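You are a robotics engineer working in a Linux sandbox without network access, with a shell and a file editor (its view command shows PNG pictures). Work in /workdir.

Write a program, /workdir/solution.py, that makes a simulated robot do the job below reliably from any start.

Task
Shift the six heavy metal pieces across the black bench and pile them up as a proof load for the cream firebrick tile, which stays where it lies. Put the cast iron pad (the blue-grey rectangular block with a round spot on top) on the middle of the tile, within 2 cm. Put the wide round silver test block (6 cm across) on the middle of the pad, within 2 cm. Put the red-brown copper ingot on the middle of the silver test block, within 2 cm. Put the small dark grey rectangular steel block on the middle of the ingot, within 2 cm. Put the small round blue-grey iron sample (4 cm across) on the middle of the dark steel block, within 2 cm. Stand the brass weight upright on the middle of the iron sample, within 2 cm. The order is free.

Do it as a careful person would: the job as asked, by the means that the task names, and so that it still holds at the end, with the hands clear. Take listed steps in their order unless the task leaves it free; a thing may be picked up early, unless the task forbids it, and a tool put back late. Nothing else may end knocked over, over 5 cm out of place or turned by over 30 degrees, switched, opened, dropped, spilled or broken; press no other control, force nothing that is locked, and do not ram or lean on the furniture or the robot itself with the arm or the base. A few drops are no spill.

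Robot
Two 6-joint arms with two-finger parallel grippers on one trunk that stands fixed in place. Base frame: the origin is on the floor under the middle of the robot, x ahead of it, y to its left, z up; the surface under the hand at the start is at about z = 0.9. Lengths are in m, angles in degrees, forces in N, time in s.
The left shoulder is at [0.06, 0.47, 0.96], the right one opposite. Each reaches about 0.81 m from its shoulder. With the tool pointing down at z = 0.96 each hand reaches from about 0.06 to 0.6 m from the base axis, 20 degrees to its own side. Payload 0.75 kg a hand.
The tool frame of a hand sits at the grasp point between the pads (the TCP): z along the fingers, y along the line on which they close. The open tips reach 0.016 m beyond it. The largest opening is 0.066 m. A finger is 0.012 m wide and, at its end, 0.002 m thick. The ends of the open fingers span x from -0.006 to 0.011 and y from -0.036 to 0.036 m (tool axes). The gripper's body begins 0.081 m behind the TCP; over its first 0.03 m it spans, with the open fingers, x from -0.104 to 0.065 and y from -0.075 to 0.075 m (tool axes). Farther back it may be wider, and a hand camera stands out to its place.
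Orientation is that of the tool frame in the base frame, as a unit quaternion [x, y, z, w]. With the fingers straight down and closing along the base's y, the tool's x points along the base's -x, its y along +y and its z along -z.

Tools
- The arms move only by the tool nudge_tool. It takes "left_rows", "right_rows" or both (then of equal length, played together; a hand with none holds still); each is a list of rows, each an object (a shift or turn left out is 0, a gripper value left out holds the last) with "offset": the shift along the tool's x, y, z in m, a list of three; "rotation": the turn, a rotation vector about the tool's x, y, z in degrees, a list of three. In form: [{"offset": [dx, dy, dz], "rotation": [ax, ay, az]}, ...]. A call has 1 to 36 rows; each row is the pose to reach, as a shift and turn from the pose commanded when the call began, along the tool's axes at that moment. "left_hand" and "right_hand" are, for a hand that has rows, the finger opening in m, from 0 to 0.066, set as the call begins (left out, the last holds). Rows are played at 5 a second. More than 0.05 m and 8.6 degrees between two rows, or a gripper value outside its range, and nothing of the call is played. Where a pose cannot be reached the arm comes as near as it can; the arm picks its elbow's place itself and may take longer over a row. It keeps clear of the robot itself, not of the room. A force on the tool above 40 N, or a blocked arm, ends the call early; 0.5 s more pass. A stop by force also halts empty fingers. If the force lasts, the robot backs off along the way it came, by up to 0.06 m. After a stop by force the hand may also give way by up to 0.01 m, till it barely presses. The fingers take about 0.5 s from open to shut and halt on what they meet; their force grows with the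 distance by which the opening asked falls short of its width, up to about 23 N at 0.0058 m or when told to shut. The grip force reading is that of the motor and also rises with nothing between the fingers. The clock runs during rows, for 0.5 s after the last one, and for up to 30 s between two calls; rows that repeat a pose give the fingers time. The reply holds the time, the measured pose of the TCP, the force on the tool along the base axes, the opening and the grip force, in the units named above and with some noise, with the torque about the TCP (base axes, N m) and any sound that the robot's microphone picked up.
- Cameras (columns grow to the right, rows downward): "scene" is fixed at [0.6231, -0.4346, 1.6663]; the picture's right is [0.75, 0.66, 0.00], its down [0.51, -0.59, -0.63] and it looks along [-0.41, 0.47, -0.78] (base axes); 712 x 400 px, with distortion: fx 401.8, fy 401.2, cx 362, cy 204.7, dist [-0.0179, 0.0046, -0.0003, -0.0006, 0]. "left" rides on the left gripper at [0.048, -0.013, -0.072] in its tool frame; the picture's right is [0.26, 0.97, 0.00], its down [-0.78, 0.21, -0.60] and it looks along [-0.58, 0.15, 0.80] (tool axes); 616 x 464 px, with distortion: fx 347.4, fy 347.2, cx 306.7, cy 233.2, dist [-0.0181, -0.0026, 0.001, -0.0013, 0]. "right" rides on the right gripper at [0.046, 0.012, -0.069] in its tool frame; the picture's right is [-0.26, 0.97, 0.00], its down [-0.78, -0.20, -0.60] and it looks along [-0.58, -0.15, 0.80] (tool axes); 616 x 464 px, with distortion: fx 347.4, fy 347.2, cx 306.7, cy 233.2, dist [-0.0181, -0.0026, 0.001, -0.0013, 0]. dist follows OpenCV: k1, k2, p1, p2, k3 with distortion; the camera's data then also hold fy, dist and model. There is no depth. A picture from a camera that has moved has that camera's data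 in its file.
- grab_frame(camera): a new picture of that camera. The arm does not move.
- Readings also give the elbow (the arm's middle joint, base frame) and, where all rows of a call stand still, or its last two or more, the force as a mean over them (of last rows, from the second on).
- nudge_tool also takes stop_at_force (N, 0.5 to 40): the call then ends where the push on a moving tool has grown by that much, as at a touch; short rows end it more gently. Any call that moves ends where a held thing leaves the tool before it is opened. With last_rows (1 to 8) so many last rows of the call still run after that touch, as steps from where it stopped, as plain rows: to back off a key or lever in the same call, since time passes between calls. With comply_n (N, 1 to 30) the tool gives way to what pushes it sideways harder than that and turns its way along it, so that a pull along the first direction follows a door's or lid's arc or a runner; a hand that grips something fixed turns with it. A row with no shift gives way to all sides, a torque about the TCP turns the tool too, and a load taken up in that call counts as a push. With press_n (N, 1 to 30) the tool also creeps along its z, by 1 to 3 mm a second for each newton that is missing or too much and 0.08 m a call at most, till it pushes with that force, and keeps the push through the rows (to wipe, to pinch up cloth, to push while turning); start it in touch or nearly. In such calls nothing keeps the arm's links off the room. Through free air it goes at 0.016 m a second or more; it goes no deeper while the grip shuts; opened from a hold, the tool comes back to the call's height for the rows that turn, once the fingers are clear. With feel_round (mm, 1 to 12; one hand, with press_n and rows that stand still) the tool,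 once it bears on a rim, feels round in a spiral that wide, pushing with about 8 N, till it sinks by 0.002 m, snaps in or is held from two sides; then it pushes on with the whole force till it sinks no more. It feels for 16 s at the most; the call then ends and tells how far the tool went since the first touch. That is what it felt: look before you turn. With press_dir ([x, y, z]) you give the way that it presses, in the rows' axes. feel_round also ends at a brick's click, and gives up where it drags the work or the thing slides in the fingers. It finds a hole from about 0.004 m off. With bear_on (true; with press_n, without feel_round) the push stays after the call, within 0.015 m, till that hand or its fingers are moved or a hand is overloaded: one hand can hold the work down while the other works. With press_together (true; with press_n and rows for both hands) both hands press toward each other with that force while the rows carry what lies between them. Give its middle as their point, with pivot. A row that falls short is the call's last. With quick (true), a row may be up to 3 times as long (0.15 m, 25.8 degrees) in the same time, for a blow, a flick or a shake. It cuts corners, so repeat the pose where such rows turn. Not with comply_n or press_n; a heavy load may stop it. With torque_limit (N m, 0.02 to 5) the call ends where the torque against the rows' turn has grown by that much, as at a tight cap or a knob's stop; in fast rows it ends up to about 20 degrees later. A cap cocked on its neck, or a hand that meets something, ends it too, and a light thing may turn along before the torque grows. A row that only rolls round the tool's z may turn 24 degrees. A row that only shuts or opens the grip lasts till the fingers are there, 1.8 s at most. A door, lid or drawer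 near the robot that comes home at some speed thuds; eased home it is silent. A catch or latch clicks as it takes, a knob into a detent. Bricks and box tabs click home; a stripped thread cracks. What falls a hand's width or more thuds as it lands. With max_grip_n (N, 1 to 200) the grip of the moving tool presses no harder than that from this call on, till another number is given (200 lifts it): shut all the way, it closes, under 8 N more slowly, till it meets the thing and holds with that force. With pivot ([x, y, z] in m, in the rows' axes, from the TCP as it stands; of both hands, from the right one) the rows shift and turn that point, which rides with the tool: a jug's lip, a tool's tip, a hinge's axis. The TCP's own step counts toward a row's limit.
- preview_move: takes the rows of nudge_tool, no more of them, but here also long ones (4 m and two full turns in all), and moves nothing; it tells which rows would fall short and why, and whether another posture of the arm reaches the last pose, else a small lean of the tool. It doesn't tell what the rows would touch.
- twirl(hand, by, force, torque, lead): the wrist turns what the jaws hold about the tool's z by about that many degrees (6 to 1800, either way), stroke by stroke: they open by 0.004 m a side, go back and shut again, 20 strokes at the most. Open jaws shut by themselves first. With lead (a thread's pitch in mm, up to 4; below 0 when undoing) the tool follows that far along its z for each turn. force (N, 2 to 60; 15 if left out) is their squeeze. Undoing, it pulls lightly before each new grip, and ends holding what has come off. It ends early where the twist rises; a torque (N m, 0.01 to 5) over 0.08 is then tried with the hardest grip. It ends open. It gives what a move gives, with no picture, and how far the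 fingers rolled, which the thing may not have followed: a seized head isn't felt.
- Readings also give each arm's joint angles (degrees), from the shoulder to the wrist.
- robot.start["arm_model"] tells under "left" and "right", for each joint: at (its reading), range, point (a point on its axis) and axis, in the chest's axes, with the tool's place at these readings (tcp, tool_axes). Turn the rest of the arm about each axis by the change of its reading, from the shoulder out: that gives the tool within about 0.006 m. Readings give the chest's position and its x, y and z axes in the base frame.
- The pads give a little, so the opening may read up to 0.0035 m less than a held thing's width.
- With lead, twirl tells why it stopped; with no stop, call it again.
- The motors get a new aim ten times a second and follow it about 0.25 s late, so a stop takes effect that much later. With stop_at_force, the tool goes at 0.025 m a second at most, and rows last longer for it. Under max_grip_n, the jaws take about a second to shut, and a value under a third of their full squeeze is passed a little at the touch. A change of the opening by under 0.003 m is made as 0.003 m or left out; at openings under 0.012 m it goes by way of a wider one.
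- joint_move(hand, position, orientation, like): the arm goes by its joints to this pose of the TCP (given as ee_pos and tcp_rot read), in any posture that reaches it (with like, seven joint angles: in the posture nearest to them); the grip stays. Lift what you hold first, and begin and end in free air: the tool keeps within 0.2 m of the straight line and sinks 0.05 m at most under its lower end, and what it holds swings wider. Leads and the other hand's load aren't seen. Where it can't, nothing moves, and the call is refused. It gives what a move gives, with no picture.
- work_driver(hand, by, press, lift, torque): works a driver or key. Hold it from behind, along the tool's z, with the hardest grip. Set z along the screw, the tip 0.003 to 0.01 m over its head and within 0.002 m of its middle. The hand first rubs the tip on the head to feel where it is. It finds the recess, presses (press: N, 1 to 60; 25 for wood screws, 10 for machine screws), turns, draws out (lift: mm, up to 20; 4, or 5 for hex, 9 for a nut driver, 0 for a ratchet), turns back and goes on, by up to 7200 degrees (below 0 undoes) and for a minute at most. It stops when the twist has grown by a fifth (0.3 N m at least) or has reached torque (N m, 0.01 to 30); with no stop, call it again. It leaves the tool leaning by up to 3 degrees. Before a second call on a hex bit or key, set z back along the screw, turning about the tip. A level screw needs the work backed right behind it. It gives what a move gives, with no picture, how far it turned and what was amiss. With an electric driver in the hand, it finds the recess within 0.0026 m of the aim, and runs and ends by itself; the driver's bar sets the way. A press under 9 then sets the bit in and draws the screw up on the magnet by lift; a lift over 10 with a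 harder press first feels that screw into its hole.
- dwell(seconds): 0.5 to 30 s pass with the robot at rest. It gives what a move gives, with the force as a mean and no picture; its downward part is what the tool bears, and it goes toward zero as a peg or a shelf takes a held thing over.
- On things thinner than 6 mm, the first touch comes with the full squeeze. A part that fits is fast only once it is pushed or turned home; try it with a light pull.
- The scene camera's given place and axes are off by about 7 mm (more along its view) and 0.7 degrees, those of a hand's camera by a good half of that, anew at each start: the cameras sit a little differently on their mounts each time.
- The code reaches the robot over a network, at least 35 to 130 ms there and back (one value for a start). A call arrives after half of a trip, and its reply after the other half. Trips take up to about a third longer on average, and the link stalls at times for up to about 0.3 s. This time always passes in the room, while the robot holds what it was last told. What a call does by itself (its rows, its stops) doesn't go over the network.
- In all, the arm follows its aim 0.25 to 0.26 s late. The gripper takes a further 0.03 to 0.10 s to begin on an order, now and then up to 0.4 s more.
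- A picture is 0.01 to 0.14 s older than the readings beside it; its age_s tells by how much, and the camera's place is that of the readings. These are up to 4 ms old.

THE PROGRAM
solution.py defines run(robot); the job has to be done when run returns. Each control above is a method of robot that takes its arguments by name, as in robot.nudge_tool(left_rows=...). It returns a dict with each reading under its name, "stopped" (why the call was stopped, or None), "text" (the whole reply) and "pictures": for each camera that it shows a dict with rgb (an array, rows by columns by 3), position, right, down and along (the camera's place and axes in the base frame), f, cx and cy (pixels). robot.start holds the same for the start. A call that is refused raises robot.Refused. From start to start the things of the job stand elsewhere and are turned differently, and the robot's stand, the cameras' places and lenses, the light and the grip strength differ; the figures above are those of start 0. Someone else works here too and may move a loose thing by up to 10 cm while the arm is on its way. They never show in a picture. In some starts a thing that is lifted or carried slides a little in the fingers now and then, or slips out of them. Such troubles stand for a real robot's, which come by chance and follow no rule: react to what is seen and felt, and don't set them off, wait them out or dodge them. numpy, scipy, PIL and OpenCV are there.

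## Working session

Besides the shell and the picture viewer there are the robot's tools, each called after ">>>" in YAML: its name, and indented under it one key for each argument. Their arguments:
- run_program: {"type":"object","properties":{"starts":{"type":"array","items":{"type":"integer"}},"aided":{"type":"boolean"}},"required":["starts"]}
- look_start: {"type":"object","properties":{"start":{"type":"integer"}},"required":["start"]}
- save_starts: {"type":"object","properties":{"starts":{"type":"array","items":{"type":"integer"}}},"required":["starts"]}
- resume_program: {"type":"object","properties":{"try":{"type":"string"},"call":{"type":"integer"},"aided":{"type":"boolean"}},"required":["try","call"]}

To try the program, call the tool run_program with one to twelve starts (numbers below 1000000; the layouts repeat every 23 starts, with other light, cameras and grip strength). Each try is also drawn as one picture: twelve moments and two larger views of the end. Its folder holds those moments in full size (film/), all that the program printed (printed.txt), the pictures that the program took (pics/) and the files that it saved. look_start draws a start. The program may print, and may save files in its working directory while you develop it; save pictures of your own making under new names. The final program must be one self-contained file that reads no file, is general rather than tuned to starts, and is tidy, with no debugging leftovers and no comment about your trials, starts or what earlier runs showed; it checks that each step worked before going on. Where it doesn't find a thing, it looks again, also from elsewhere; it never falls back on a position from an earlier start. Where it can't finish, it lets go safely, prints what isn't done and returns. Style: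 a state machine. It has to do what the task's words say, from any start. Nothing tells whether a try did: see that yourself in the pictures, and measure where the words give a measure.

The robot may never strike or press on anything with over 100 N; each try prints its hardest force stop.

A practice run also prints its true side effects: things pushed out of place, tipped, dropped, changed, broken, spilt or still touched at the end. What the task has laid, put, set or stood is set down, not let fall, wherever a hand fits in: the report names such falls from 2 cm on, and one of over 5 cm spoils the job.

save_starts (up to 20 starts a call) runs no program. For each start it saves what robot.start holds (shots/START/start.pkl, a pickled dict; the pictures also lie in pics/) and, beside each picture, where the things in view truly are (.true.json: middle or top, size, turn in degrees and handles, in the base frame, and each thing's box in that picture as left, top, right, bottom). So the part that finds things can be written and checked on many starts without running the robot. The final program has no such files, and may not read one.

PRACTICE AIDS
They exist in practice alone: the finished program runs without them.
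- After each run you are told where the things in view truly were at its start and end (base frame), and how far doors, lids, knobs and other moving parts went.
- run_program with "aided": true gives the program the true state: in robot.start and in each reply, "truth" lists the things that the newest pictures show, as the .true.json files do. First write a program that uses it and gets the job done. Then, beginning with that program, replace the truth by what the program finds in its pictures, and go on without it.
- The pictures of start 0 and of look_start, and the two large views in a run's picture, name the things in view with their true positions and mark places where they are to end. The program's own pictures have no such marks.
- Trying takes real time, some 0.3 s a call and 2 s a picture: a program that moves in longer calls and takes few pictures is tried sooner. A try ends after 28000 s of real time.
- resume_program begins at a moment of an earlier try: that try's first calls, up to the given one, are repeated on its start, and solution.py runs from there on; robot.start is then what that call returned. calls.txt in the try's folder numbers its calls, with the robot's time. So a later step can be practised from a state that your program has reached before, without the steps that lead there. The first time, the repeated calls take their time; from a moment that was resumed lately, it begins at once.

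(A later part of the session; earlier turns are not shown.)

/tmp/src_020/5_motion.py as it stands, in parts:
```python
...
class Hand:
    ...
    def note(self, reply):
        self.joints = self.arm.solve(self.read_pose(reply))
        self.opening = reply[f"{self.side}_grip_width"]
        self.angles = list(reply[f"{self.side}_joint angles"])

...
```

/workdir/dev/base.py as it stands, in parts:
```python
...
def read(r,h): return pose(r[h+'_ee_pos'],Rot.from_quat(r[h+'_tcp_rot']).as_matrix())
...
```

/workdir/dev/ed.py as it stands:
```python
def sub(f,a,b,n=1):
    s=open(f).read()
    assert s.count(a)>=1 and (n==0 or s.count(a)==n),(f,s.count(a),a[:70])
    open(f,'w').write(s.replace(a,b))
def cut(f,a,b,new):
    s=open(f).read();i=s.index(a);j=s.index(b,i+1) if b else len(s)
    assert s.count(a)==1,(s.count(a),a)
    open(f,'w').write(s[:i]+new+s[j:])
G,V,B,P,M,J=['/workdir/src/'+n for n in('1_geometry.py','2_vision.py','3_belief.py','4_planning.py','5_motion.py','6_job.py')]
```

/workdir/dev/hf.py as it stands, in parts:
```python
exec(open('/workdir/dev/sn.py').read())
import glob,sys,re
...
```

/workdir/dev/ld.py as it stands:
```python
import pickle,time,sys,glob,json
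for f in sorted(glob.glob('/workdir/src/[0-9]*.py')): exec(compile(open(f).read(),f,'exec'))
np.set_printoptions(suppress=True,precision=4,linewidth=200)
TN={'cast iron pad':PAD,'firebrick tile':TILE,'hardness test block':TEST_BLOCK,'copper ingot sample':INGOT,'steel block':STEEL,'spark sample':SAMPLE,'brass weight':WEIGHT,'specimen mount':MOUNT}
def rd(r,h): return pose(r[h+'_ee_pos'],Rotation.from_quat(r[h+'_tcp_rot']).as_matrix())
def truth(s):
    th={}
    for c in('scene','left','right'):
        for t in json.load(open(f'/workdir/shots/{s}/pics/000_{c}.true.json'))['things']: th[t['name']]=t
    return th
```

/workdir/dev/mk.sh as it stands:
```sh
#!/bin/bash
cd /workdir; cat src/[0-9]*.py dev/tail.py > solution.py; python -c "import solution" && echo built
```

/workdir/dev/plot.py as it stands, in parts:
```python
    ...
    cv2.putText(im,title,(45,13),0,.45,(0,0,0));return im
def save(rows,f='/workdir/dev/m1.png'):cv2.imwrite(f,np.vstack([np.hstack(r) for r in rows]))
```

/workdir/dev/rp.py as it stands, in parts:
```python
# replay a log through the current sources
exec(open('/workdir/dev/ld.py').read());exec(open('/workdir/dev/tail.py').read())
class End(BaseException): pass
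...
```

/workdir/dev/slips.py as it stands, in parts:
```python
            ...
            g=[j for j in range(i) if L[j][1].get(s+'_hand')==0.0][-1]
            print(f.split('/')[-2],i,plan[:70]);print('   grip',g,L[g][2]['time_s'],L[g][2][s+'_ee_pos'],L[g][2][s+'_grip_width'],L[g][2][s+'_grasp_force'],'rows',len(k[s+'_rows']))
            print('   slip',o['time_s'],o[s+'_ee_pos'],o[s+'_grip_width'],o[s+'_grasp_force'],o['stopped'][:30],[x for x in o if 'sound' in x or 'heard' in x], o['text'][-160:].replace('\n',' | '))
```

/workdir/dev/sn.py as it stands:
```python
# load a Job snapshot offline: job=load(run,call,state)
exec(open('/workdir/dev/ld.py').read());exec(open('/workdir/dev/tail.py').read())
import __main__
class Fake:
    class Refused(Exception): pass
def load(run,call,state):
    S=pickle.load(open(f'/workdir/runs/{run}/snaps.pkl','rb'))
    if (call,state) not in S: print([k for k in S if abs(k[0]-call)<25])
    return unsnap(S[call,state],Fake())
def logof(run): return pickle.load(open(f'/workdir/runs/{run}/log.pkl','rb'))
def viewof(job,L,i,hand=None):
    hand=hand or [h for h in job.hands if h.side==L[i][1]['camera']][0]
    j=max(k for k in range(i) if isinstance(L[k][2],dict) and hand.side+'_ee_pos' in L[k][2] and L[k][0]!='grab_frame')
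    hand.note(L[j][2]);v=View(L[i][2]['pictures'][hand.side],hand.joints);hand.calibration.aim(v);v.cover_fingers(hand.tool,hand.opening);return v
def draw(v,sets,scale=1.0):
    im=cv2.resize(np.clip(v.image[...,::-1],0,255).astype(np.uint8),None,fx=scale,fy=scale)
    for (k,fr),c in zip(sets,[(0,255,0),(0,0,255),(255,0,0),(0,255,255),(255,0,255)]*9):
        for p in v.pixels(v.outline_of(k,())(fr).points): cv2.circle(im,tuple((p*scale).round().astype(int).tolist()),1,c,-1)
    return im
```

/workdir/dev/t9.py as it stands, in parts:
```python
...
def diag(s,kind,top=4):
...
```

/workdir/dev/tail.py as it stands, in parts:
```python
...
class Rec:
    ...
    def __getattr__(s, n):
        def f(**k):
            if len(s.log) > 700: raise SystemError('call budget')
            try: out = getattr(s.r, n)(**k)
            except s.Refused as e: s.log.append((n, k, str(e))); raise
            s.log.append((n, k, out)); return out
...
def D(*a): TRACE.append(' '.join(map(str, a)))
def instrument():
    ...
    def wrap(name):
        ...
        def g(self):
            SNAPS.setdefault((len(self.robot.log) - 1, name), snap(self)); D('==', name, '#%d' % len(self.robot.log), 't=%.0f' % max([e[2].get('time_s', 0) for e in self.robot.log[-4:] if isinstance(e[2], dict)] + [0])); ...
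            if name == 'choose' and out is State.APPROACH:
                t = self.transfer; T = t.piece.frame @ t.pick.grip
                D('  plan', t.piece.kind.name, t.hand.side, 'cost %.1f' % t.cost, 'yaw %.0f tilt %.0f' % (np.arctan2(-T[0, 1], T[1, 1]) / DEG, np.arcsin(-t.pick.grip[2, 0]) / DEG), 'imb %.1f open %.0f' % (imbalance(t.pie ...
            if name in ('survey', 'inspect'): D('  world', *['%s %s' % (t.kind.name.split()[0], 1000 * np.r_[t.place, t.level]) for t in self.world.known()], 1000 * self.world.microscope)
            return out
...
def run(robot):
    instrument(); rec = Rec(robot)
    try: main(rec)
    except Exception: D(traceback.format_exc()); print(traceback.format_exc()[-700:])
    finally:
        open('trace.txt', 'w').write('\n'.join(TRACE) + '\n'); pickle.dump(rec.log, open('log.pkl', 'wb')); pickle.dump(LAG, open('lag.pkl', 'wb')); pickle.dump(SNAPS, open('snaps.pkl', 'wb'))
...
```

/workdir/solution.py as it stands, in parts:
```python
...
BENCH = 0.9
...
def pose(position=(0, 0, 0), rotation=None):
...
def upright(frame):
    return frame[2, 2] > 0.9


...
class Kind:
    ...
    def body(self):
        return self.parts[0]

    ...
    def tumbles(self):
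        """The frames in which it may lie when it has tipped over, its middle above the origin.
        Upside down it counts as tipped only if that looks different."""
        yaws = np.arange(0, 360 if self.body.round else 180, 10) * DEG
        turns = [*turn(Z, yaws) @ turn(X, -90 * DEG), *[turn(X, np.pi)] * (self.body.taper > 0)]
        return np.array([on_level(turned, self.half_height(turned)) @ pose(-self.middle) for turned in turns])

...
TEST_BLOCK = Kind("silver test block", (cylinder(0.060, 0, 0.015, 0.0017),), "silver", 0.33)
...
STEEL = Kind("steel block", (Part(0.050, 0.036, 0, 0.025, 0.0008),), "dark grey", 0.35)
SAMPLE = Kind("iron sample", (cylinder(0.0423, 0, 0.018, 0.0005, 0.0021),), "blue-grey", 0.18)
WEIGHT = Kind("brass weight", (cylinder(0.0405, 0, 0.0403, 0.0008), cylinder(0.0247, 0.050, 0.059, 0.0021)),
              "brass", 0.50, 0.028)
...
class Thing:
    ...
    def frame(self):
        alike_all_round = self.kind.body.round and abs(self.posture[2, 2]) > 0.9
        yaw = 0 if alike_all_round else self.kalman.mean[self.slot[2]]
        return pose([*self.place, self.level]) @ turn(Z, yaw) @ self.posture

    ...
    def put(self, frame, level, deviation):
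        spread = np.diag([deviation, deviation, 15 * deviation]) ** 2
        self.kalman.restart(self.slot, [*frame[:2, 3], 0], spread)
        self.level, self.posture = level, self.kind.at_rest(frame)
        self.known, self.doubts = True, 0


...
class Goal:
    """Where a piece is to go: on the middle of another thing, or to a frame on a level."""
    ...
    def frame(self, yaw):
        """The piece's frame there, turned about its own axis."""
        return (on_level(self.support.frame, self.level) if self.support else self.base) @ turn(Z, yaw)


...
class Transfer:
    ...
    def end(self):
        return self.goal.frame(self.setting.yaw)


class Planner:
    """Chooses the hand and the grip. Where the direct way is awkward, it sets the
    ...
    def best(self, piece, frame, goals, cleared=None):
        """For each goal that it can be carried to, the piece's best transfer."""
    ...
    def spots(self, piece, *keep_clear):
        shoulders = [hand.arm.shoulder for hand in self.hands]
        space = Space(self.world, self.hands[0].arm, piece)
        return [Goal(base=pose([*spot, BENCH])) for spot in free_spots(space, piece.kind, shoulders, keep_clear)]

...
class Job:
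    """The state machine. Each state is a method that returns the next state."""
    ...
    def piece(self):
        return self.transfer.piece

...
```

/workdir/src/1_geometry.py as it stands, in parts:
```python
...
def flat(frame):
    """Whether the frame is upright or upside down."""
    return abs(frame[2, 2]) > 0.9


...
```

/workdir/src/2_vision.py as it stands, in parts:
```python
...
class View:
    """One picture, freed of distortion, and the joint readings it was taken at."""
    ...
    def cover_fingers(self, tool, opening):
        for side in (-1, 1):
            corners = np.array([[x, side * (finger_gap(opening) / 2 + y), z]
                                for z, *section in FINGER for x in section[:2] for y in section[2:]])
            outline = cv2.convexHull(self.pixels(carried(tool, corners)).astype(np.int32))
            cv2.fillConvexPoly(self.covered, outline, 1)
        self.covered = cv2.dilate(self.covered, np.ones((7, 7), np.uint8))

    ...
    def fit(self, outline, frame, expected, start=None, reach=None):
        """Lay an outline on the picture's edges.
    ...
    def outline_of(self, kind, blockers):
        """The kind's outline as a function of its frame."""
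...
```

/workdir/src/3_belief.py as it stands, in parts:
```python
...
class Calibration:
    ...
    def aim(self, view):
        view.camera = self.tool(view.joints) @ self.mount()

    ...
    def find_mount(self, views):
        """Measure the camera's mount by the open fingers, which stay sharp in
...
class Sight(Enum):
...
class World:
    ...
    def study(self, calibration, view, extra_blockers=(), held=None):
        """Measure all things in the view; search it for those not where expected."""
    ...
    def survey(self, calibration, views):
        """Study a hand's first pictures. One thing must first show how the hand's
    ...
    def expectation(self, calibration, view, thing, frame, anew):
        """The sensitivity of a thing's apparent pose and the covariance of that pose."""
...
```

```bash
cd /workdir && cat > dev/sab.py <<'E'

# ---- dev: lay pieces on their side on purpose, then forget about it
def main(rec):
    job = Job(rec); rng = np.random.default_rng(int(1e4 * rec.start['left_ee_pos'][0])); todo = {TEST_BLOCK: 1, STEEL: 1, SAMPLE: 1, WEIGHT: 1}
    nt, rel = Planner.next_transfer, Job.release
    def next_transfer(self, piece, goal):
        if todo.get(piece.kind, 0) > 0 and flat(piece.frame):
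            T = piece.kind.tumbles()[:36]; spots = self.spots(piece)
            goals = [Goal(base=spots[rng.integers(len(spots))].base @ T[rng.integers(len(T))]) for _ in range(14)]
            ok = [t for t in self.best(piece, piece.frame, goals) if t.cost < 12 and (piece.kind.body.round or abs(t.end[2, 1]) > .999)]
            if ok: D('  SABOTAGE'); return ok[0]
        return nt(self, piece, goal)
    def release(self):
        was = flat(self.transfer.start); out = rel(self); p = self.piece
        if not upright(p.frame) and not self.transfer.goal.support and (was or flat(p.frame)):
            todo[p.kind] = 0; D('  FORGET', p.kind.name, 1000 * p.place, p.frame[:3, 2].round(2) * 10)
            p.put(pose([*(p.place + rng.normal(0, .02, 2)), 0]), BENCH, 0.01); p.doubts = 1
        return out
    Planner.next_transfer, Job.release = next_transfer, release
    job.run()
E
sed -i 's/len(s.log) > 700/len(s.log) > 900/' dev/tail.py
python - <<'E'
exec(open('/workdir/dev/ed.py').read())
sub('/workdir/dev/tail.py',"            if name in ('survey', 'inspect')","            if name == 'search': D('  found', self.sought.kind.name, self.sought.known, 1000 * np.r_[self.sought.place, self.sought.level], 10 * self.sought.frame[:3, 2])\n            if name in ('survey', 'inspect')")
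E
bash dev/mk.sh; cat dev/sab.py >> solution.py; python -c "import ast;ast.parse(open('/workdir/solution.py').read())"; export OMP_NUM_THREADS=1 OPENBLAS_NUM_THREADS=1; python dev/t8.py 0 5 9; ls dev/rp.py; cat dev/rp.py | head -30
```

```text
built
 0 | pad r 0.2 | blo r 2.9 t30 | ing r 0.8 t20 G10.2/8.8 | ste l 4.4 t40 | sam l 0.2 > sam r 3.0 t40 | wei r 3.4 t40 G11.0/7.1 10s
 5 | pad r 0.2 | blo r 6.4 t30 DRAG[-32.  32.]> blo r 2.9 t30 | ing r 1.4 t30 G10.2/8.9 | ste l 1.1 t20 > ste r 5.3 t50 B56 G10.1/7.2 | sam l 2.1 t30 > sam r 1.8 t30 | wei r 2.6 t40 G10.8/7.6 21s
 9 | pad r 0.2 | blo r 2.0 t20 | ing r 0.2 | ste l 4.7 t50 | sam r 3.1 t40 | wei r 1.4 t30 G10.4/7.2 11s
dev/rp.py
# replay a log through the current sources
exec(open('/workdir/dev/ld.py').read());exec(open('/workdir/dev/tail.py').read())
class End(BaseException): pass
class Fake:
    class Refused(Exception): pass
    def __init__(s,L,upto=10**9): s.L=L;s.i=0;s.start=L[0][2];s.upto=upto
    def __getattr__(s,n):
        def f(**k):
            s.i+=1
            if s.i>=min(len(s.L),s.upto) or s.L[s.i][0]!=n: raise End(s.i)
            if isinstance(s.L[s.i][2],str): raise s.Refused(s.L[s.i][2])
            return s.L[s.i][2]
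        return f
def replay(d,upto=10**9):
    L=pickle.load(open(d+'/log.pkl','rb'));job=Job(Rec(Fake(L,upto)))
    try: job.run()
    except End as e: D('replay ends at',e)
    return job,L
if __name__=='__main__':
    instrument();job,L=replay(sys.argv[1]);pickle.dump(LAG,open(sys.argv[1]+'/lag.pkl','wb'));print('\n'.join(TRACE[-int(sys.argv[2]):]))
```

```bash
cd /workdir && cat > dev/tv.py <<'E'
# tipped-piece vision on old logs: python dev/tv.py run first_call
exec(open('/workdir/dev/sn.py').read())
run,first=sys.argv[1],int(sys.argv[2]);L=logof(run);rob=Fake();rob.start=L[0][2];job=Job(rob);w=job.world
idx=[i for i,e in enumerate(L) if e[0]=='grab_frame']
def vw(i):
    h=[h for h in job.hands if h.side==L[i][1]['camera']][0]
    h.note(L[i][2] if h.side+'_ee_pos' in L[i][2] else [e[2] for e in L[:i] if isinstance(e[2],dict) and h.side+'_ee_pos' in e[2]][-1])
    v=View(L[i][2]['pictures'][h.side],h.joints);h.calibration.aim(v);v.cover_fingers(h.tool,h.opening);return h,v
sv={h:[] for h in job.hands}
for i in idx[:13]: h,v=vw(i);sv[h].append(v)
for h in job.hands: h.calibration.find_mount(sv[h])
for h in job.hands: print(w.survey(h.calibration,sv[h]))
for i in idx[13:]:
    if i>=first: break
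    h,v=vw(i)
    if h.opening>0.05 and abs(L[i][2].get(h.side+'_grasp_force',0))<5: w.study(h.calibration,v)
t=w.things[SAMPLE];ims=[]
for i in [i for i in idx if i>=first][:int(sys.argv[3])]:
    h,v=vw(i);t.known=False;t.may_be_tipped=True;t0=time.time();s=w.study(h.calibration,v)
    print(i,s[SAMPLE].name,1000*t.place,t.level,t.frame[:3,2]*10,'%.1fs'%(time.time()-t0))
    if s[SAMPLE] is Sight.SEEN:
        ex=w.expectation(h.calibration,v,t,t.frame,True)[1]+np.diag([0,0,.002,.1,.1,0])**2;f=v.fit(v.outline_of(SAMPLE,()),t.frame,ex,None,5)
        print('    free fit top %.2f con %.2f'%(f.top_match,f.contour_match),f.twist*np.repeat([1000,57.3],3),f.frame[:3,2]*57.3)
    ims.append(cv2.resize(draw(v,[(SAMPLE,t.frame)] if t.known else []),None,fx=.75,fy=.75,interpolation=cv2.INTER_AREA))
while len(ims)%4: ims.append(0*ims[0])
cv2.imwrite('/workdir/dev/m1.png',np.vstack([np.hstack(ims[i:i+4]) for i in range(0,len(ims),4)]))
E
export OMP_NUM_THREADS=1 OPENBLAS_NUM_THREADS=1; python dev/tv.py 011_start8 140 8; python dev/tv.py 011_start3 161 12
```

```text
True
True
140 SEEN [340.8 106.5] 0.9 [  0.   0. -10.] 0.7s
    free fit top 0.98 con 0.88 [ -0.1  -0.1   0.3   0.7  -0.6 -13.2] [  0.7   0.6 -57.3]
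144 SEEN [340.7 106.5] 0.9 [ -0.  -0. -10.] 1.4s
    free fit top 1.00 con 0.85 [-0.1 -0.7  0.6  0.1 -0.2 -1.4] [  0.2   0.1 -57.3]
148 SEEN [340.6 106.2] 0.9 [  0.   0. -10.] 0.6s
    free fit top 1.00 con 0.92 [-0.1 -0.1  0.3  0.1 -0.6  6.4] [  0.5   0.2 -57.3]
151 SEEN [340.7 106.6] 0.9 [ -0.  -0. -10.] 0.7s
    free fit top 0.98 con 0.89 [ -0.1  -0.1   0.1   0.9  -0.4 -16.6] [  0.5   0.8 -57.3]
155 SEEN [340.7 106.4] 0.9 [  0.   0. -10.] 1.7s
    free fit top 1.00 con 0.87 [-0.2 -0.4  0.4  0.3 -0.5 -1.3] [  0.5   0.3 -57.3]
159 SEEN [340.6 106.3] 0.9 [  0.  -0. -10.] 0.7s
    free fit top 1.00 con 0.91 [-0.1 -0.1  0.2  0.2 -0.5 -7.1] [  0.5   0.2 -57.3]
162 SEEN [340.6 106.5] 0.9 [  0.   0. -10.] 0.7s
    free fit top 1.00 con 0.90 [-0.  -0.1 -0.   0.6 -0.6 -7.1] [  0.6   0.6 -57.3]
166 SEEN [340.7 106.4] 0.9 [  0.   0. -10.] 1.7s
    free fit top 1.00 con 0.84 [-0.1 -0.2  0.2  0.3 -0.3 -1. ] [  0.4   0.3 -57.3]
True
True
161 OUT_OF_VIEW [289.5 149.5] 0.9 [-0. -0. 10.] 0.3s
166 SEEN [303. 145.] 0.9 [-9.8  1.7  0. ] 0.4s
    free fit top 0.87 con 0.55 [ 0.5  0.  -0.8 -0.4 -2.1 -0. ] [-56.4  10.   -2.1]
171 SEEN [302.8 145.8] 0.9 [-9.8  1.8 -0. ] 0.4s
    free fit top 0.82 con 0.58 [ 0.4  0.1 -0.7 -0.4 -2.3  0.3] [-56.3  10.3  -2.3]
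176 SEEN [302.7 145.8] 0.9 [-9.9  1.6 -0. ] 0.4s
    free fit top 0.86 con 0.57 [ 0.8  0.  -0.5 -0.4 -2.5 -0.6] [-56.4   9.9  -2.5]
184 OUT_OF_VIEW [302.6 145.7] 0.9 [-9.9  1.6 -0. ] 1.6s
188 OUT_OF_VIEW [302.6 145.7] 0.9 [-9.9  1.6 -0. ] 0.9s
190 OUT_OF_VIEW [302.6 145.5] 0.9 [-9.9  1.6 -0. ] 1.2s
193 OUT_OF_VIEW [302.6 145.5] 0.9 [-9.9  1.6 -0. ] 1.5s
195 OUT_OF_VIEW [302.6 145.5] 0.9 [-9.9  1.6 -0. ] 1.5s
197 OUT_OF_VIEW [302.6 145.5] 0.9 [-9.9  1.6 -0. ] 1.1s
200 OUT_OF_VIEW [302.5 145.4] 0.9 [-9.9  1.6 -0. ] 1.0s
206 OUT_OF_VIEW [302.4 145.3] 0.9 [-9.9  1.6 -0. ] 1.0s
```

View /workdir/dev/m1.png

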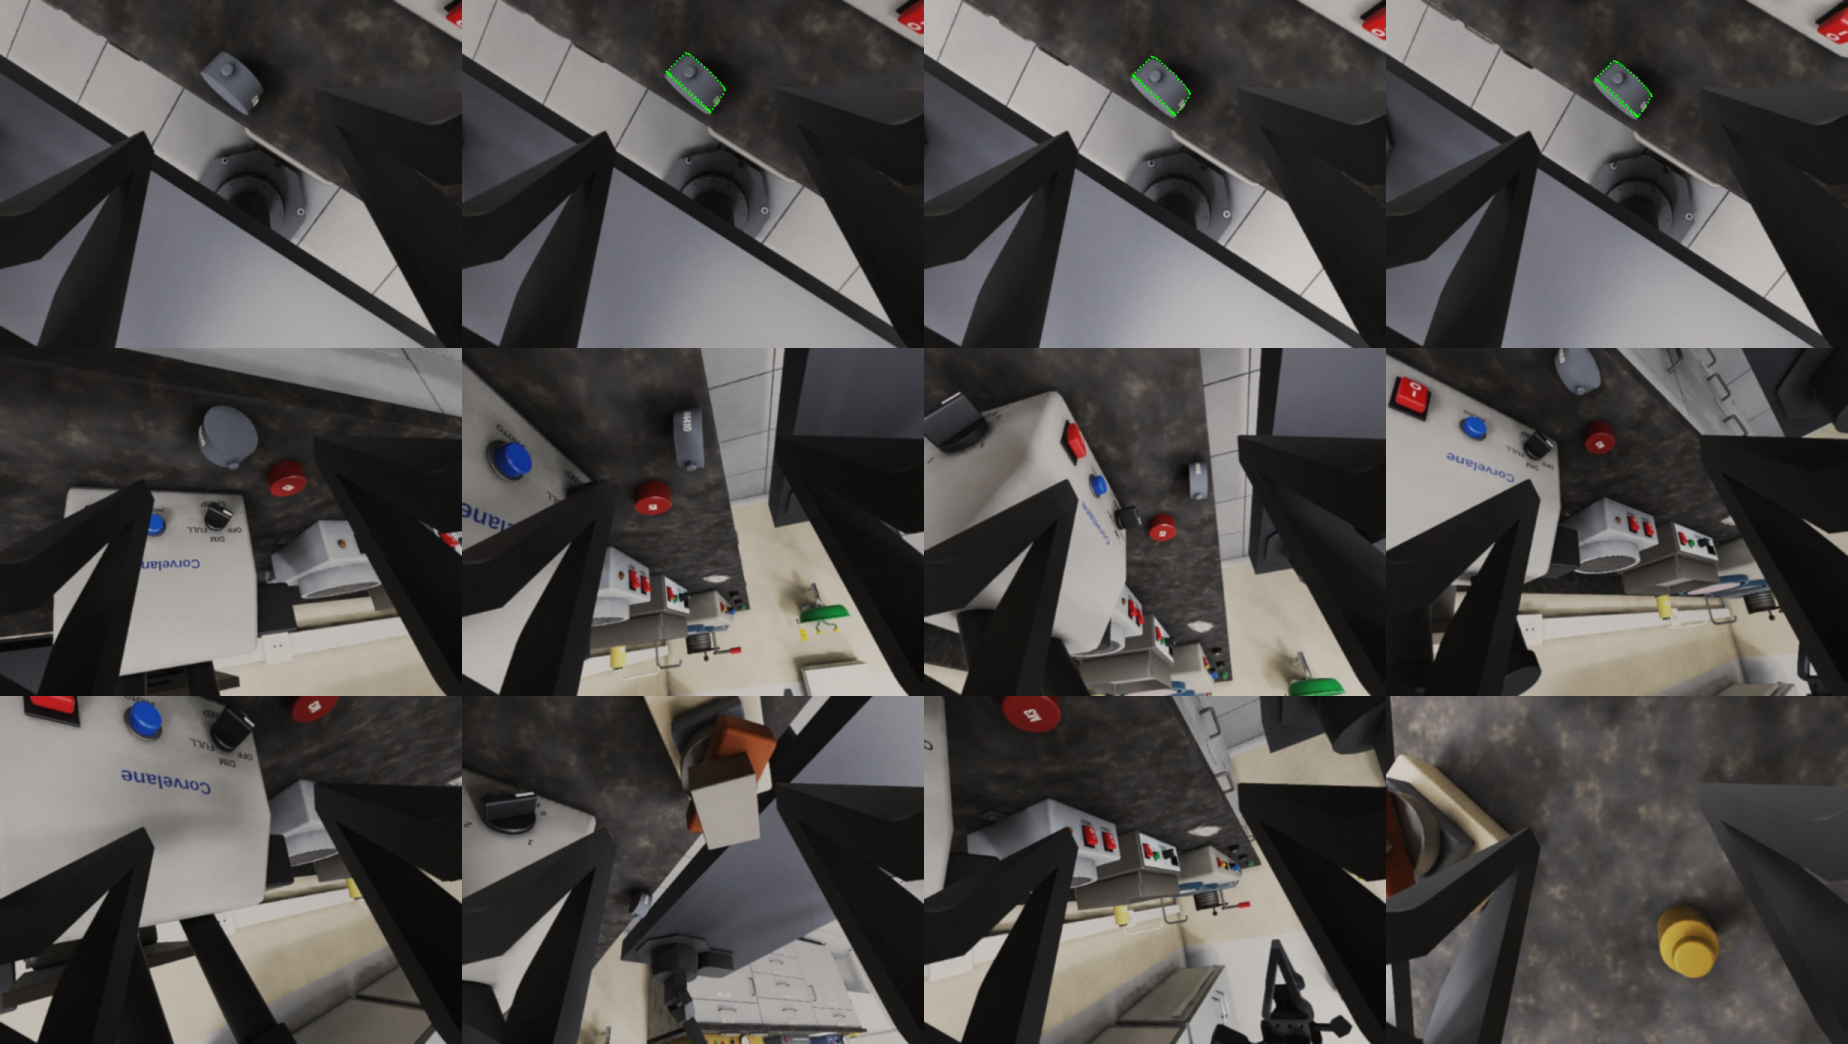

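```bash
cd /workdir; wc -l src/*.py; cat src/1_geometry.py
```

```text
   439 src/1_geometry.py
   368 src/2_vision.py
   374 src/3_belief.py
   518 src/4_planning.py
   219 src/5_motion.py
   416 src/6_job.py
  2334 total
"""Pile six metal pieces on the firebrick tile with a two-armed robot.

The hand cameras measure the things by fitting their known outlines to the
edges in each picture. One Kalman filter turns these fits into the places of
the things and into the errors of the joint readings. A planner picks the arm,
the grip and a free path, and a state machine (class Job) does one piece after
the other, checking every step with the cameras and the readings.

Lengths are in metres and angles in radians. Poses are 4 x 4 matrices.
"""
import copy
from collections import Counter
from dataclasses import dataclass, replace
from enum import Enum, auto
from itertools import groupby, product

import cv2
import numpy as np
from scipy.sparse.csgraph import dijkstra
from scipy.spatial.transform import Rotation

BENCH = 0.9
FULL_OPENING = 0.066
DEG = np.pi / 180
X, Y, Z = np.eye(3)


# ------------------------------------------------------------------ poses

def unit(vectors):
    length = np.linalg.norm(vectors, axis=-1, keepdims=True)
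    return vectors / np.maximum(length, 1e-12)


def pose(position=(0, 0, 0), rotation=None):
    position = np.asarray(position, float)
    result = np.tile(np.eye(4), position.shape[:-1] + (1, 1))
    result[..., :3, 3] = position
    if rotation is not None:
        result[..., :3, :3] = rotation
    return result


def turn(axis, angle):
    """The pose, or poses, turned about a unit axis by the angle or angles."""
    cross = np.zeros((4, 4))
    cross[:3, :3] = np.cross(np.eye(3), axis)
    angle = np.asarray(angle, float)[..., None, None]
    return np.eye(4) + np.sin(angle) * cross + (1 - np.cos(angle)) * (cross @ cross)


def carried(frame, points):
    """Points of a frame, or of each of several frames, in its parent frame."""
    return points @ np.swapaxes(frame[..., :3, :3], -1, -2) + frame[..., None, :3, 3]


def shifted(frame, shift):
    return pose(shift) @ frame


def on_level(frame, level):
    return shifted(frame, (level - frame[2, 3]) * Z)


def heading(frame):
    return np.arctan2(frame[1, 0], frame[0, 0])


def upright(frame):
    return frame[2, 2] > 0.9


def flat(frame):
    """Whether the frame is upright or upside down."""
    return abs(frame[2, 2]) > 0.9


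def twisted(frame, twist):
    """The frame shifted by twist[:3] and turned in its place by twist[3:]."""
    rotation = Rotation.from_rotvec(twist[3:]).as_matrix()
    return pose(frame[:3, 3] + twist[:3], rotation @ frame[:3, :3])


def twist_between(first, second):
    rotation = Rotation.from_matrix(second[:3, :3] @ first[:3, :3].T)
    return np.r_[second[:3, 3] - first[:3, 3], rotation.as_rotvec()]


def gap_between(first, second):
    """The distance and the angle between two poses."""
    return np.linalg.norm(twist_between(first, second).reshape(2, 3), axis=1)


def line(first, second, step, step_angle):
    """Evenly spaced poses after the first, up to and with the second."""
    twist = twist_between(first, second)
    distance, angle = np.linalg.norm(twist.reshape(2, 3), axis=1)
    count = int(np.ceil(max(distance / step, angle / step_angle, 1)))
    twists = np.outer(np.arange(1, count + 1) / count, twist)
    rotations = Rotation.from_rotvec(twists[:, 3:]).as_matrix() @ first[:3, :3]
    return pose(first[:3, 3] + twists[:, :3], rotations)


def pointing_down(yaw, tilt):
    """A tool that points down, leant about the line on which it closes."""
    return turn(Z, yaw) @ np.diag([-1.0, 1.0, -1.0, 1.0]) @ turn(Y, tilt)


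def lever(offset):
    """The matrix that refers a twist to a point which lies offset further."""
    result = np.eye(6)
    result[:3, 3:] = np.cross(offset, np.eye(3))
    return result


# ------------------------------------------------------------------ solids
# A convex solid is an array of planes (outward normal, offset), so that the
# largest of their values at a point tells how far outside the point lies.

def box(low, high):
    return np.r_[np.c_[np.eye(3), -np.array(high)], np.c_[-np.eye(3), low]]


def prism(radius, bottom, top, sides=20):
    angles = np.arange(sides) * 2 * np.pi / sides
    walls = np.c_[np.cos(angles), np.sin(angles), 0 * angles, 0 * angles - radius]
    return np.r_[walls, [[0, 0, 1, -top], [0, 0, -1, bottom]]]


def placed(solid, frame):
    return solid @ np.linalg.inv(frame)


def hidden(eye, points, solids):
    """Which of the points lie behind or in one of the solids, from the eye."""
    result = np.zeros(len(points), bool)
    for solid in solids:
        at_eye = solid[:, :3] @ eye + solid[:, 3]
        slope = (points - eye) @ solid[:, :3].T
        crossing = -at_eye / np.where(np.abs(slope) < 1e-9, 1e-9, slope)
        enters = np.where(slope <= -1e-9, crossing, 0).max(axis=1)
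        leaves = np.where(slope > -1e-9, crossing, 1).min(axis=1)
        result |= np.maximum(enters, 0) < np.minimum(leaves, 1)
    return result


@dataclass(frozen=True)
class Part:
    """A block or an upright cylinder, centred on z. Its edges are rounded by
    the bevel; the rim of its foot lies the taper inside that of its top."""
    length: float
    width: float
    bottom: float
    top: float
    bevel: float
    round: bool = False
    taper: float = 0.0

    @property
    def size(self):
        return np.array([self.length, self.width, self.top - self.bottom])

    def solid(self, shrink=0.0):
        length, width = self.length / 2 - shrink, self.width / 2 - shrink
        if self.round:
            return prism(length, self.bottom + shrink, self.top - shrink)
        return box((-length, -width, self.bottom + shrink), (length, width, self.top - shrink))

    def rim(self, step):
        """Points round the part's plan, and the outward normals there."""
        if self.round:
            count = max(12, int(np.pi * self.length / step))
            angles = np.arange(count) * 2 * np.pi / count
            normals = np.c_[np.cos(angles), np.sin(angles), 0 * angles]
            return normals * self.length / 2, normals
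        points, normals = [], []
        for normal in (X, Y, -X, -Y):
            depth, span = (self.length, self.width) if normal[0] else (self.width, self.length)
            count = max(2, int(span / step))
            along = ((np.arange(count) + 1) / (count + 1) - 0.5) * (span - 2 * self.bevel)
            points.append(normal * depth / 2 + np.outer(along, np.cross(Z, normal)))
            normals.append(np.tile(normal, (count, 1)))
        return np.vstack(points), np.vstack(normals)

    def uprights(self, eye):
        """The upright edges: a point of each, and the normals beside it."""
        if not self.round:
            return [((a * self.length / 2, b * self.width / 2, 0), a * X, b * Y)
                    for a in (-1, 1) for b in (-1, 1)]
        distance = np.hypot(*eye[:2])
        if distance < 0.65 * self.length:
            return []
        spread = np.arccos(self.length / 2 / distance)
        result = []
        for angle in np.arctan2(eye[1], eye[0]) + np.array([-spread, spread]):
            out = turn(Z, angle)[:3, 0]
            side = np.cross(Z, out)
            corner = out * (self.length / 2 + 0.414 * self.bevel)
            result.append((corner, unit(out + side), unit(out - side)))
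        return result

    def edges(self, eye, step):
        """Points on the edges that the eye sees, the edges' directions there,
        and which of the points lie on the contour."""
        rim, normals = self.rim(step)
        up = np.tile(Z, (len(rim), 1))
        groups = [(rim + self.top * Z, normals, up), (rim + self.bottom * Z, normals, -up)]
        count = max(2, int((self.top - self.bottom) / step))
        heights = np.linspace(self.bottom, self.top, count + 2)[1:-1]
        for corner, one, other in self.uprights(eye):
            groups.append((corner + np.outer(heights, Z),
                           np.tile(one, (count, 1)), np.tile(other, (count, 1))))
        sharp, one, other = (np.vstack(column) for column in zip(*groups))
        sharp[:, :2] *= 1 - 2 * self.taper / self.length * (self.top - sharp[:, 2:]) / (self.top - self.bottom)
        tangents = np.cross(one, other)
        core = sharp - self.bevel * (one + other)
        sight = eye - core
        one_seen, other_seen = (one * sight).sum(1) > 0, (other * sight).sum(1) > 0
        outward = unit(np.cross(tangents, sight))
        outward *= np.sign((outward * (one + other)).sum(1))[:, None]
        contour = one_seen != other_seen
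        points = core + self.bevel * np.where(contour[:, None], outward, unit(one + other))
        seen = one_seen | other_seen
        return points[seen], tangents[seen], contour[seen]


def cylinder(diameter, bottom, top, bevel, taper=0.0):
    return Part(diameter, diameter, bottom, top, bevel, True, taper)


@dataclass(frozen=True)
class Kind:
    """What a loose thing looks like. Its frame is in the middle of its foot."""
    name: str
    parts: tuple
    colour: str
    mass: float = 0.0
    grip_height: float = 0.012

    @property
    def body(self):
        return self.parts[0]

    @property
    def height(self):
        return self.parts[-1].top

    @property
    def middle(self):
        return self.body.top / 2 * Z

    @property
    def flip(self):
        """The pose that turns it upside down in its place."""
        return pose(self.height * Z) @ turn(X, np.pi)

    def half_height(self, frame):
        """How far the body reaches above and below its middle."""
        return np.linalg.norm(frame[2, :3] * self.body.size) / 2

    def at_rest(self, frame):
        """The frame turned on to the nearest face, or the round side, and laid on the origin."""
        up = frame[2, :3]
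        sides = [unit(up * [1, 1, 0])] if self.body.round else [X, -X, Y, -Y]
        face = max([Z, -Z, *sides], key=lambda face: face @ up)
        axis = unit(np.cross(frame[:3, :3] @ face, Z))
        level = turn(axis, np.arccos(min(face @ up, 1))) @ pose(rotation=frame[:3, :3])
        return on_level(level, self.half_height(level) - face @ self.middle)

    def tumbles(self):
        """The frames in which it may lie when it has tipped over, its middle above the origin.
        Upside down it counts as tipped only if that looks different."""
        on_side = on_level(turn(X, -90 * DEG), self.body.width / 2) @ pose(-self.middle)
        frames = turn(Z, np.arange(0, 360 if self.body.round else 180, 10) * DEG) @ on_side
        return np.r_[frames, [self.flip]] if self.body.taper else frames

    def top_points(self, frame):
        """Points on the side of the body that faces up."""
        if upright(frame):
            rim, normals = self.body.rim(0.004)
            return 0.95 * rim - (self.body.bevel + 0.0025) * normals + self.body.top * Z
        up, grid = frame[2, :3], 0.2 * self.body.size * list(product((-1, 0, 1), repeat=3))
        return self.middle + grid + np.outer(self.half_height(frame) - grid @ up, up)

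    def hull(self):
        """Points all round the thing, for checking what it would touch."""
        points = [[[0, 0, 0], [0, 0, self.height]]]
        for part in self.parts:
            rim = part.rim(0.012)[0]
            if not part.round:
                rim = np.r_[rim, [corner for corner, _, _ in part.uprights(None)]]
            points += [rim + part.bottom * Z, rim + part.top * Z]
        return np.vstack(points)


TILE = Kind("firebrick tile", (Part(0.114, 0.076, 0, 0.032, 0.0029),), "cream")
PAD = Kind("cast iron pad", (Part(0.070, 0.050, 0, 0.020, 0.0025),), "blue-grey", 0.50)
TEST_BLOCK = Kind("silver test block", (cylinder(0.060, 0, 0.015, 0.0017),), "silver", 0.33)
INGOT = Kind("copper ingot", (Part(0.080, 0.036, 0, 0.022, 0.0046),), "red-brown", 0.55)
STEEL = Kind("steel block", (Part(0.050, 0.036, 0, 0.025, 0.0008),), "dark grey", 0.35)
SAMPLE = Kind("iron sample", (cylinder(0.0423, 0, 0.018, 0.0005, 0.0021),), "blue-grey", 0.18)
WEIGHT = Kind("brass weight", (cylinder(0.0405, 0, 0.0403, 0.0008), cylinder(0.0247, 0.050, 0.059, 0.0021)),
              "brass", 0.50, 0.028)
MOUNT = Kind("specimen mount", (cylinder(0.038, 0, 0.020, 0.0018),), "red")
PILE = (TILE, PAD, TEST_BLOCK, INGOT, STEEL, SAMPLE, WEIGHT)

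# The fixed things are given from the middle of the microscope's front foot line.
BLUE_BUTTON = np.array([-0.007, -0.012, 0.046])
RED_SWITCH = np.array([-0.007, -0.060, 0.041])
BENCH_FRONT, BENCH_RIGHT = -0.118, -0.400


def fixtures():
    """The microscope with its controls, the dryer and the monitor."""
    head = np.r_[box((0, -0.09, 0), (0.132, 0.09, 0.182)),
                 [[-0.924, 0, 0.382, -0.0363], [0.952, 0, 0.306, -0.1547]]]
    eyepieces = [placed(prism(0.017, 0, 0.108, 8), pose((0.058, y, 0.175)) @ turn(Y, -38 * DEG))
                 for y in (-0.0325, 0.0325)]
    lamp_knob = placed(prism(0.0145, 0, 0.025, 8), pose((0, 0.05, 0.04)) @ turn(Y, -90 * DEG))
    return [head, *eyepieces, lamp_knob,
            box((0.13, -0.09, 0), (0.42, 0.09, 0.09)),
            box((0.30, -0.09, 0.09), (0.42, 0.09, 0.19)),
            box((0.13, -0.115, 0.185), (0.36, 0.115, 0.205)),
            box((0.03, 0.09, 0.085), (0.10, 0.165, 0.16)),
            box((-0.012, -0.022, 0.036), (0, -0.002, 0.056)),
            box((-0.013, -0.07, 0.026), (0, -0.05, 0.056)),
            box((0.05, -0.118, 0.028), (0.09, -0.09, 0.068)),
            box((0.05, 0.235, 0), (0.30, 0.70, 0.12)),
            box((0.36, -0.28, 0), (0.48, -0.04, 0.22))]


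# ------------------------------------------------------------------ the robot

# Sections through a finger, in the tool frame: z, least and most x, and how
# far its inner and outer faces lie outside the opening.
FINGER = np.array([[0.0148, -0.002, 0.011, 0.000, 0.0024], [0.008, -0.004, 0.012, 0.000, 0.005],
                   [0.000, -0.007, 0.013, 0.001, 0.008], [-0.010, -0.011, 0.016, 0.002, 0.013],
                   [-0.022, -0.016, 0.020, 0.003, 0.019], [-0.036, -0.022, 0.026, 0.005, 0.025],
                   [-0.050, -0.026, 0.030, 0.006, 0.029], [-0.066, -0.020, 0.020, 0.006, 0.029]])
# Spheres (x, y, z, radius) round the rail, both cameras and the wrist.
HAND_BODY = np.array(
    [[x, y, -0.092, 0.018] for x in (-0.007, 0.007) for y in (-0.06, -0.03, 0, 0.03, 0.06)]
    + [sphere for y in (-0.011, 0.011) for sphere in (
        [-0.100, y, -0.113, 0.020], [-0.080, y, -0.123, 0.021], [0.051, y, -0.082, 0.016])]
    + [[-0.032, 0, -0.105, 0.022], [-0.050, 0, -0.125, 0.018], [0, 0, -0.12, 0.028],
       [0, 0, -0.15, 0.037], [0, 0, -0.175, 0.037], [0, 0, -0.2, 0.037]])
GRIP_POINT = np.array([0.003, 0, 0.008])


def finger_gap(opening):
    """The true gap between the fingertips at a reading of the opening."""
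    return max(0.0, 1.058 * (opening - 0.003))


def hand_spheres(opening):
    spheres = []
    for z, least, most, inner, outer in FINGER:
        radius = (outer - inner) / 2
        y = finger_gap(opening) / 2 + inner + radius
        for x in np.linspace(least + radius, most - radius, 3):
            spheres += [[x, y, z, radius], [x, -y, z, radius]]
    return np.r_[spheres, HAND_BODY]


class Arm:
    """An arm's kinematics. Its joints are counted as swing, shoulder pitch,
    elbow bend, forearm roll, wrist pitch and tool roll; all are zero with the
    arm stretched out along x."""
    AXES = (Z, -Y, Y, X, Y, X)
    LOWEST = np.array([-170, 13, 21, -110, 12, -168]) * DEG
    HIGHEST = np.array([170, 150, 150, 110, 120, 168]) * DEG
    FLANGE = turn(Y, 90 * DEG)

    def __init__(self, model, chest):
        points = np.array(model["point"]) + chest
        self.shoulder = points[1]
        corners = [points[1], points[3], points[5], np.array(model["tcp"]) + chest]
        self.upper, self.fore, self.hand = np.linalg.norm(np.diff(corners, axis=0), axis=1)
        self.strength = 11.4

    def frames(self, joints):
        """The frames of the six joints, and last that of the tool."""
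        frame, result = pose(self.shoulder), []
        for index, reach in enumerate((0, 0, self.upper, 0, self.fore, 0)):
            frame = frame @ pose(reach * X) @ turn(self.AXES[index], joints[..., index])
            result.append(frame)
        return result + [frame @ pose(self.hand * X) @ self.FLANGE]

    def tool(self, joints):
        return self.frames(joints)[-1]

    def solve(self, tool):
        """The joints for one or many tool poses, with the elbow up."""
        wrist = tool[..., :3, 3] - self.hand * tool[..., :3, 2] - self.shoulder
        swing = np.arctan2(wrist[..., 1], wrist[..., 0])
        cosine = ((wrist ** 2).sum(-1) - self.upper ** 2 - self.fore ** 2) / (2 * self.upper * self.fore)
        bend = np.arccos(np.clip(cosine, -1, 1))
        pitch = (np.arctan2(wrist[..., 2], np.hypot(wrist[..., 0], wrist[..., 1]))
                 + np.arctan2(self.fore * np.sin(bend), self.upper + self.fore * np.cos(bend)))
        rest = turn(Y, pitch - bend) @ turn(Z, -swing) @ tool @ self.FLANGE.T
        return np.stack([swing, pitch, bend,
                         np.arctan2(rest[..., 1, 0], -rest[..., 2, 0]),
                         np.arccos(np.clip(rest[..., 0, 0], -1, 1)),
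                         np.arctan2(rest[..., 0, 1], rest[..., 0, 2])], axis=-1)

    def room(self, joints):
        """How far the joints are from the nearest limit; below zero beyond it."""
        return np.minimum(joints - self.LOWEST, self.HIGHEST - joints).min(axis=-1)

    def jacobian(self, joints, point):
        """The twist at a point that rides on the tool, for each joint's turn."""
        frames = np.array(self.frames(joints)[:6])
        axes = np.einsum("jab,jb->ja", frames[:, :3, :3], self.AXES)
        return np.c_[np.cross(axes, point - frames[:, :3, 3]), axes].T

    def torques(self, joints, load):
        """The weight's torque on each joint: that of the arm, that of the load."""
        frames = np.stack(self.frames(joints), axis=-3)
        axes = np.einsum("...jab,jb->...ja", frames[..., :6, :3, :3], self.AXES)
        pivots = frames[..., :6, :3, 3]
        links = np.array([[0, 0.33, 0.67, 0, 0, 0], [0, 0, 0.35, 0, 0.65, 0]]) @ pivots
        hand_and_load = carried(frames[..., 6, :, :], np.array([[-0.02, 0, -0.105], [0, 0, 0]]))
        centres = np.concatenate([links, hand_and_load], axis=-2)
        weights = -9.81 * np.array([0.8, 0.73, 0.7, load])
        borne = np.arange(6) <= np.array([1, 2, 5, 5])[:, None]
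        moments = np.cross(centres[..., None, :] - pivots[..., None, :, :], Z) * weights[:, None, None]
        each = (moments * axes[..., None, :, :]).sum(-1) * borne
        return each[..., :3, :].sum(-2), each[..., 3, :]

    def burden(self, joints, load):
        """The torque of all that weighs on the shoulder. Beyond its strength it can't rise."""
        return -sum(self.torques(joints, load))[..., 1]

    def link_spheres(self, joints):
        """Centres of spheres along the upper arm and the forearm."""
        frames = self.frames(joints)
        return np.concatenate([carried(frames[1], np.outer([0.5, 0.75, 1], self.upper * X)),
                               carried(frames[2], np.outer([0.2, 0.4, 0.55, 0.7, 0.85], self.fore * X))],
                              axis=-2)
```

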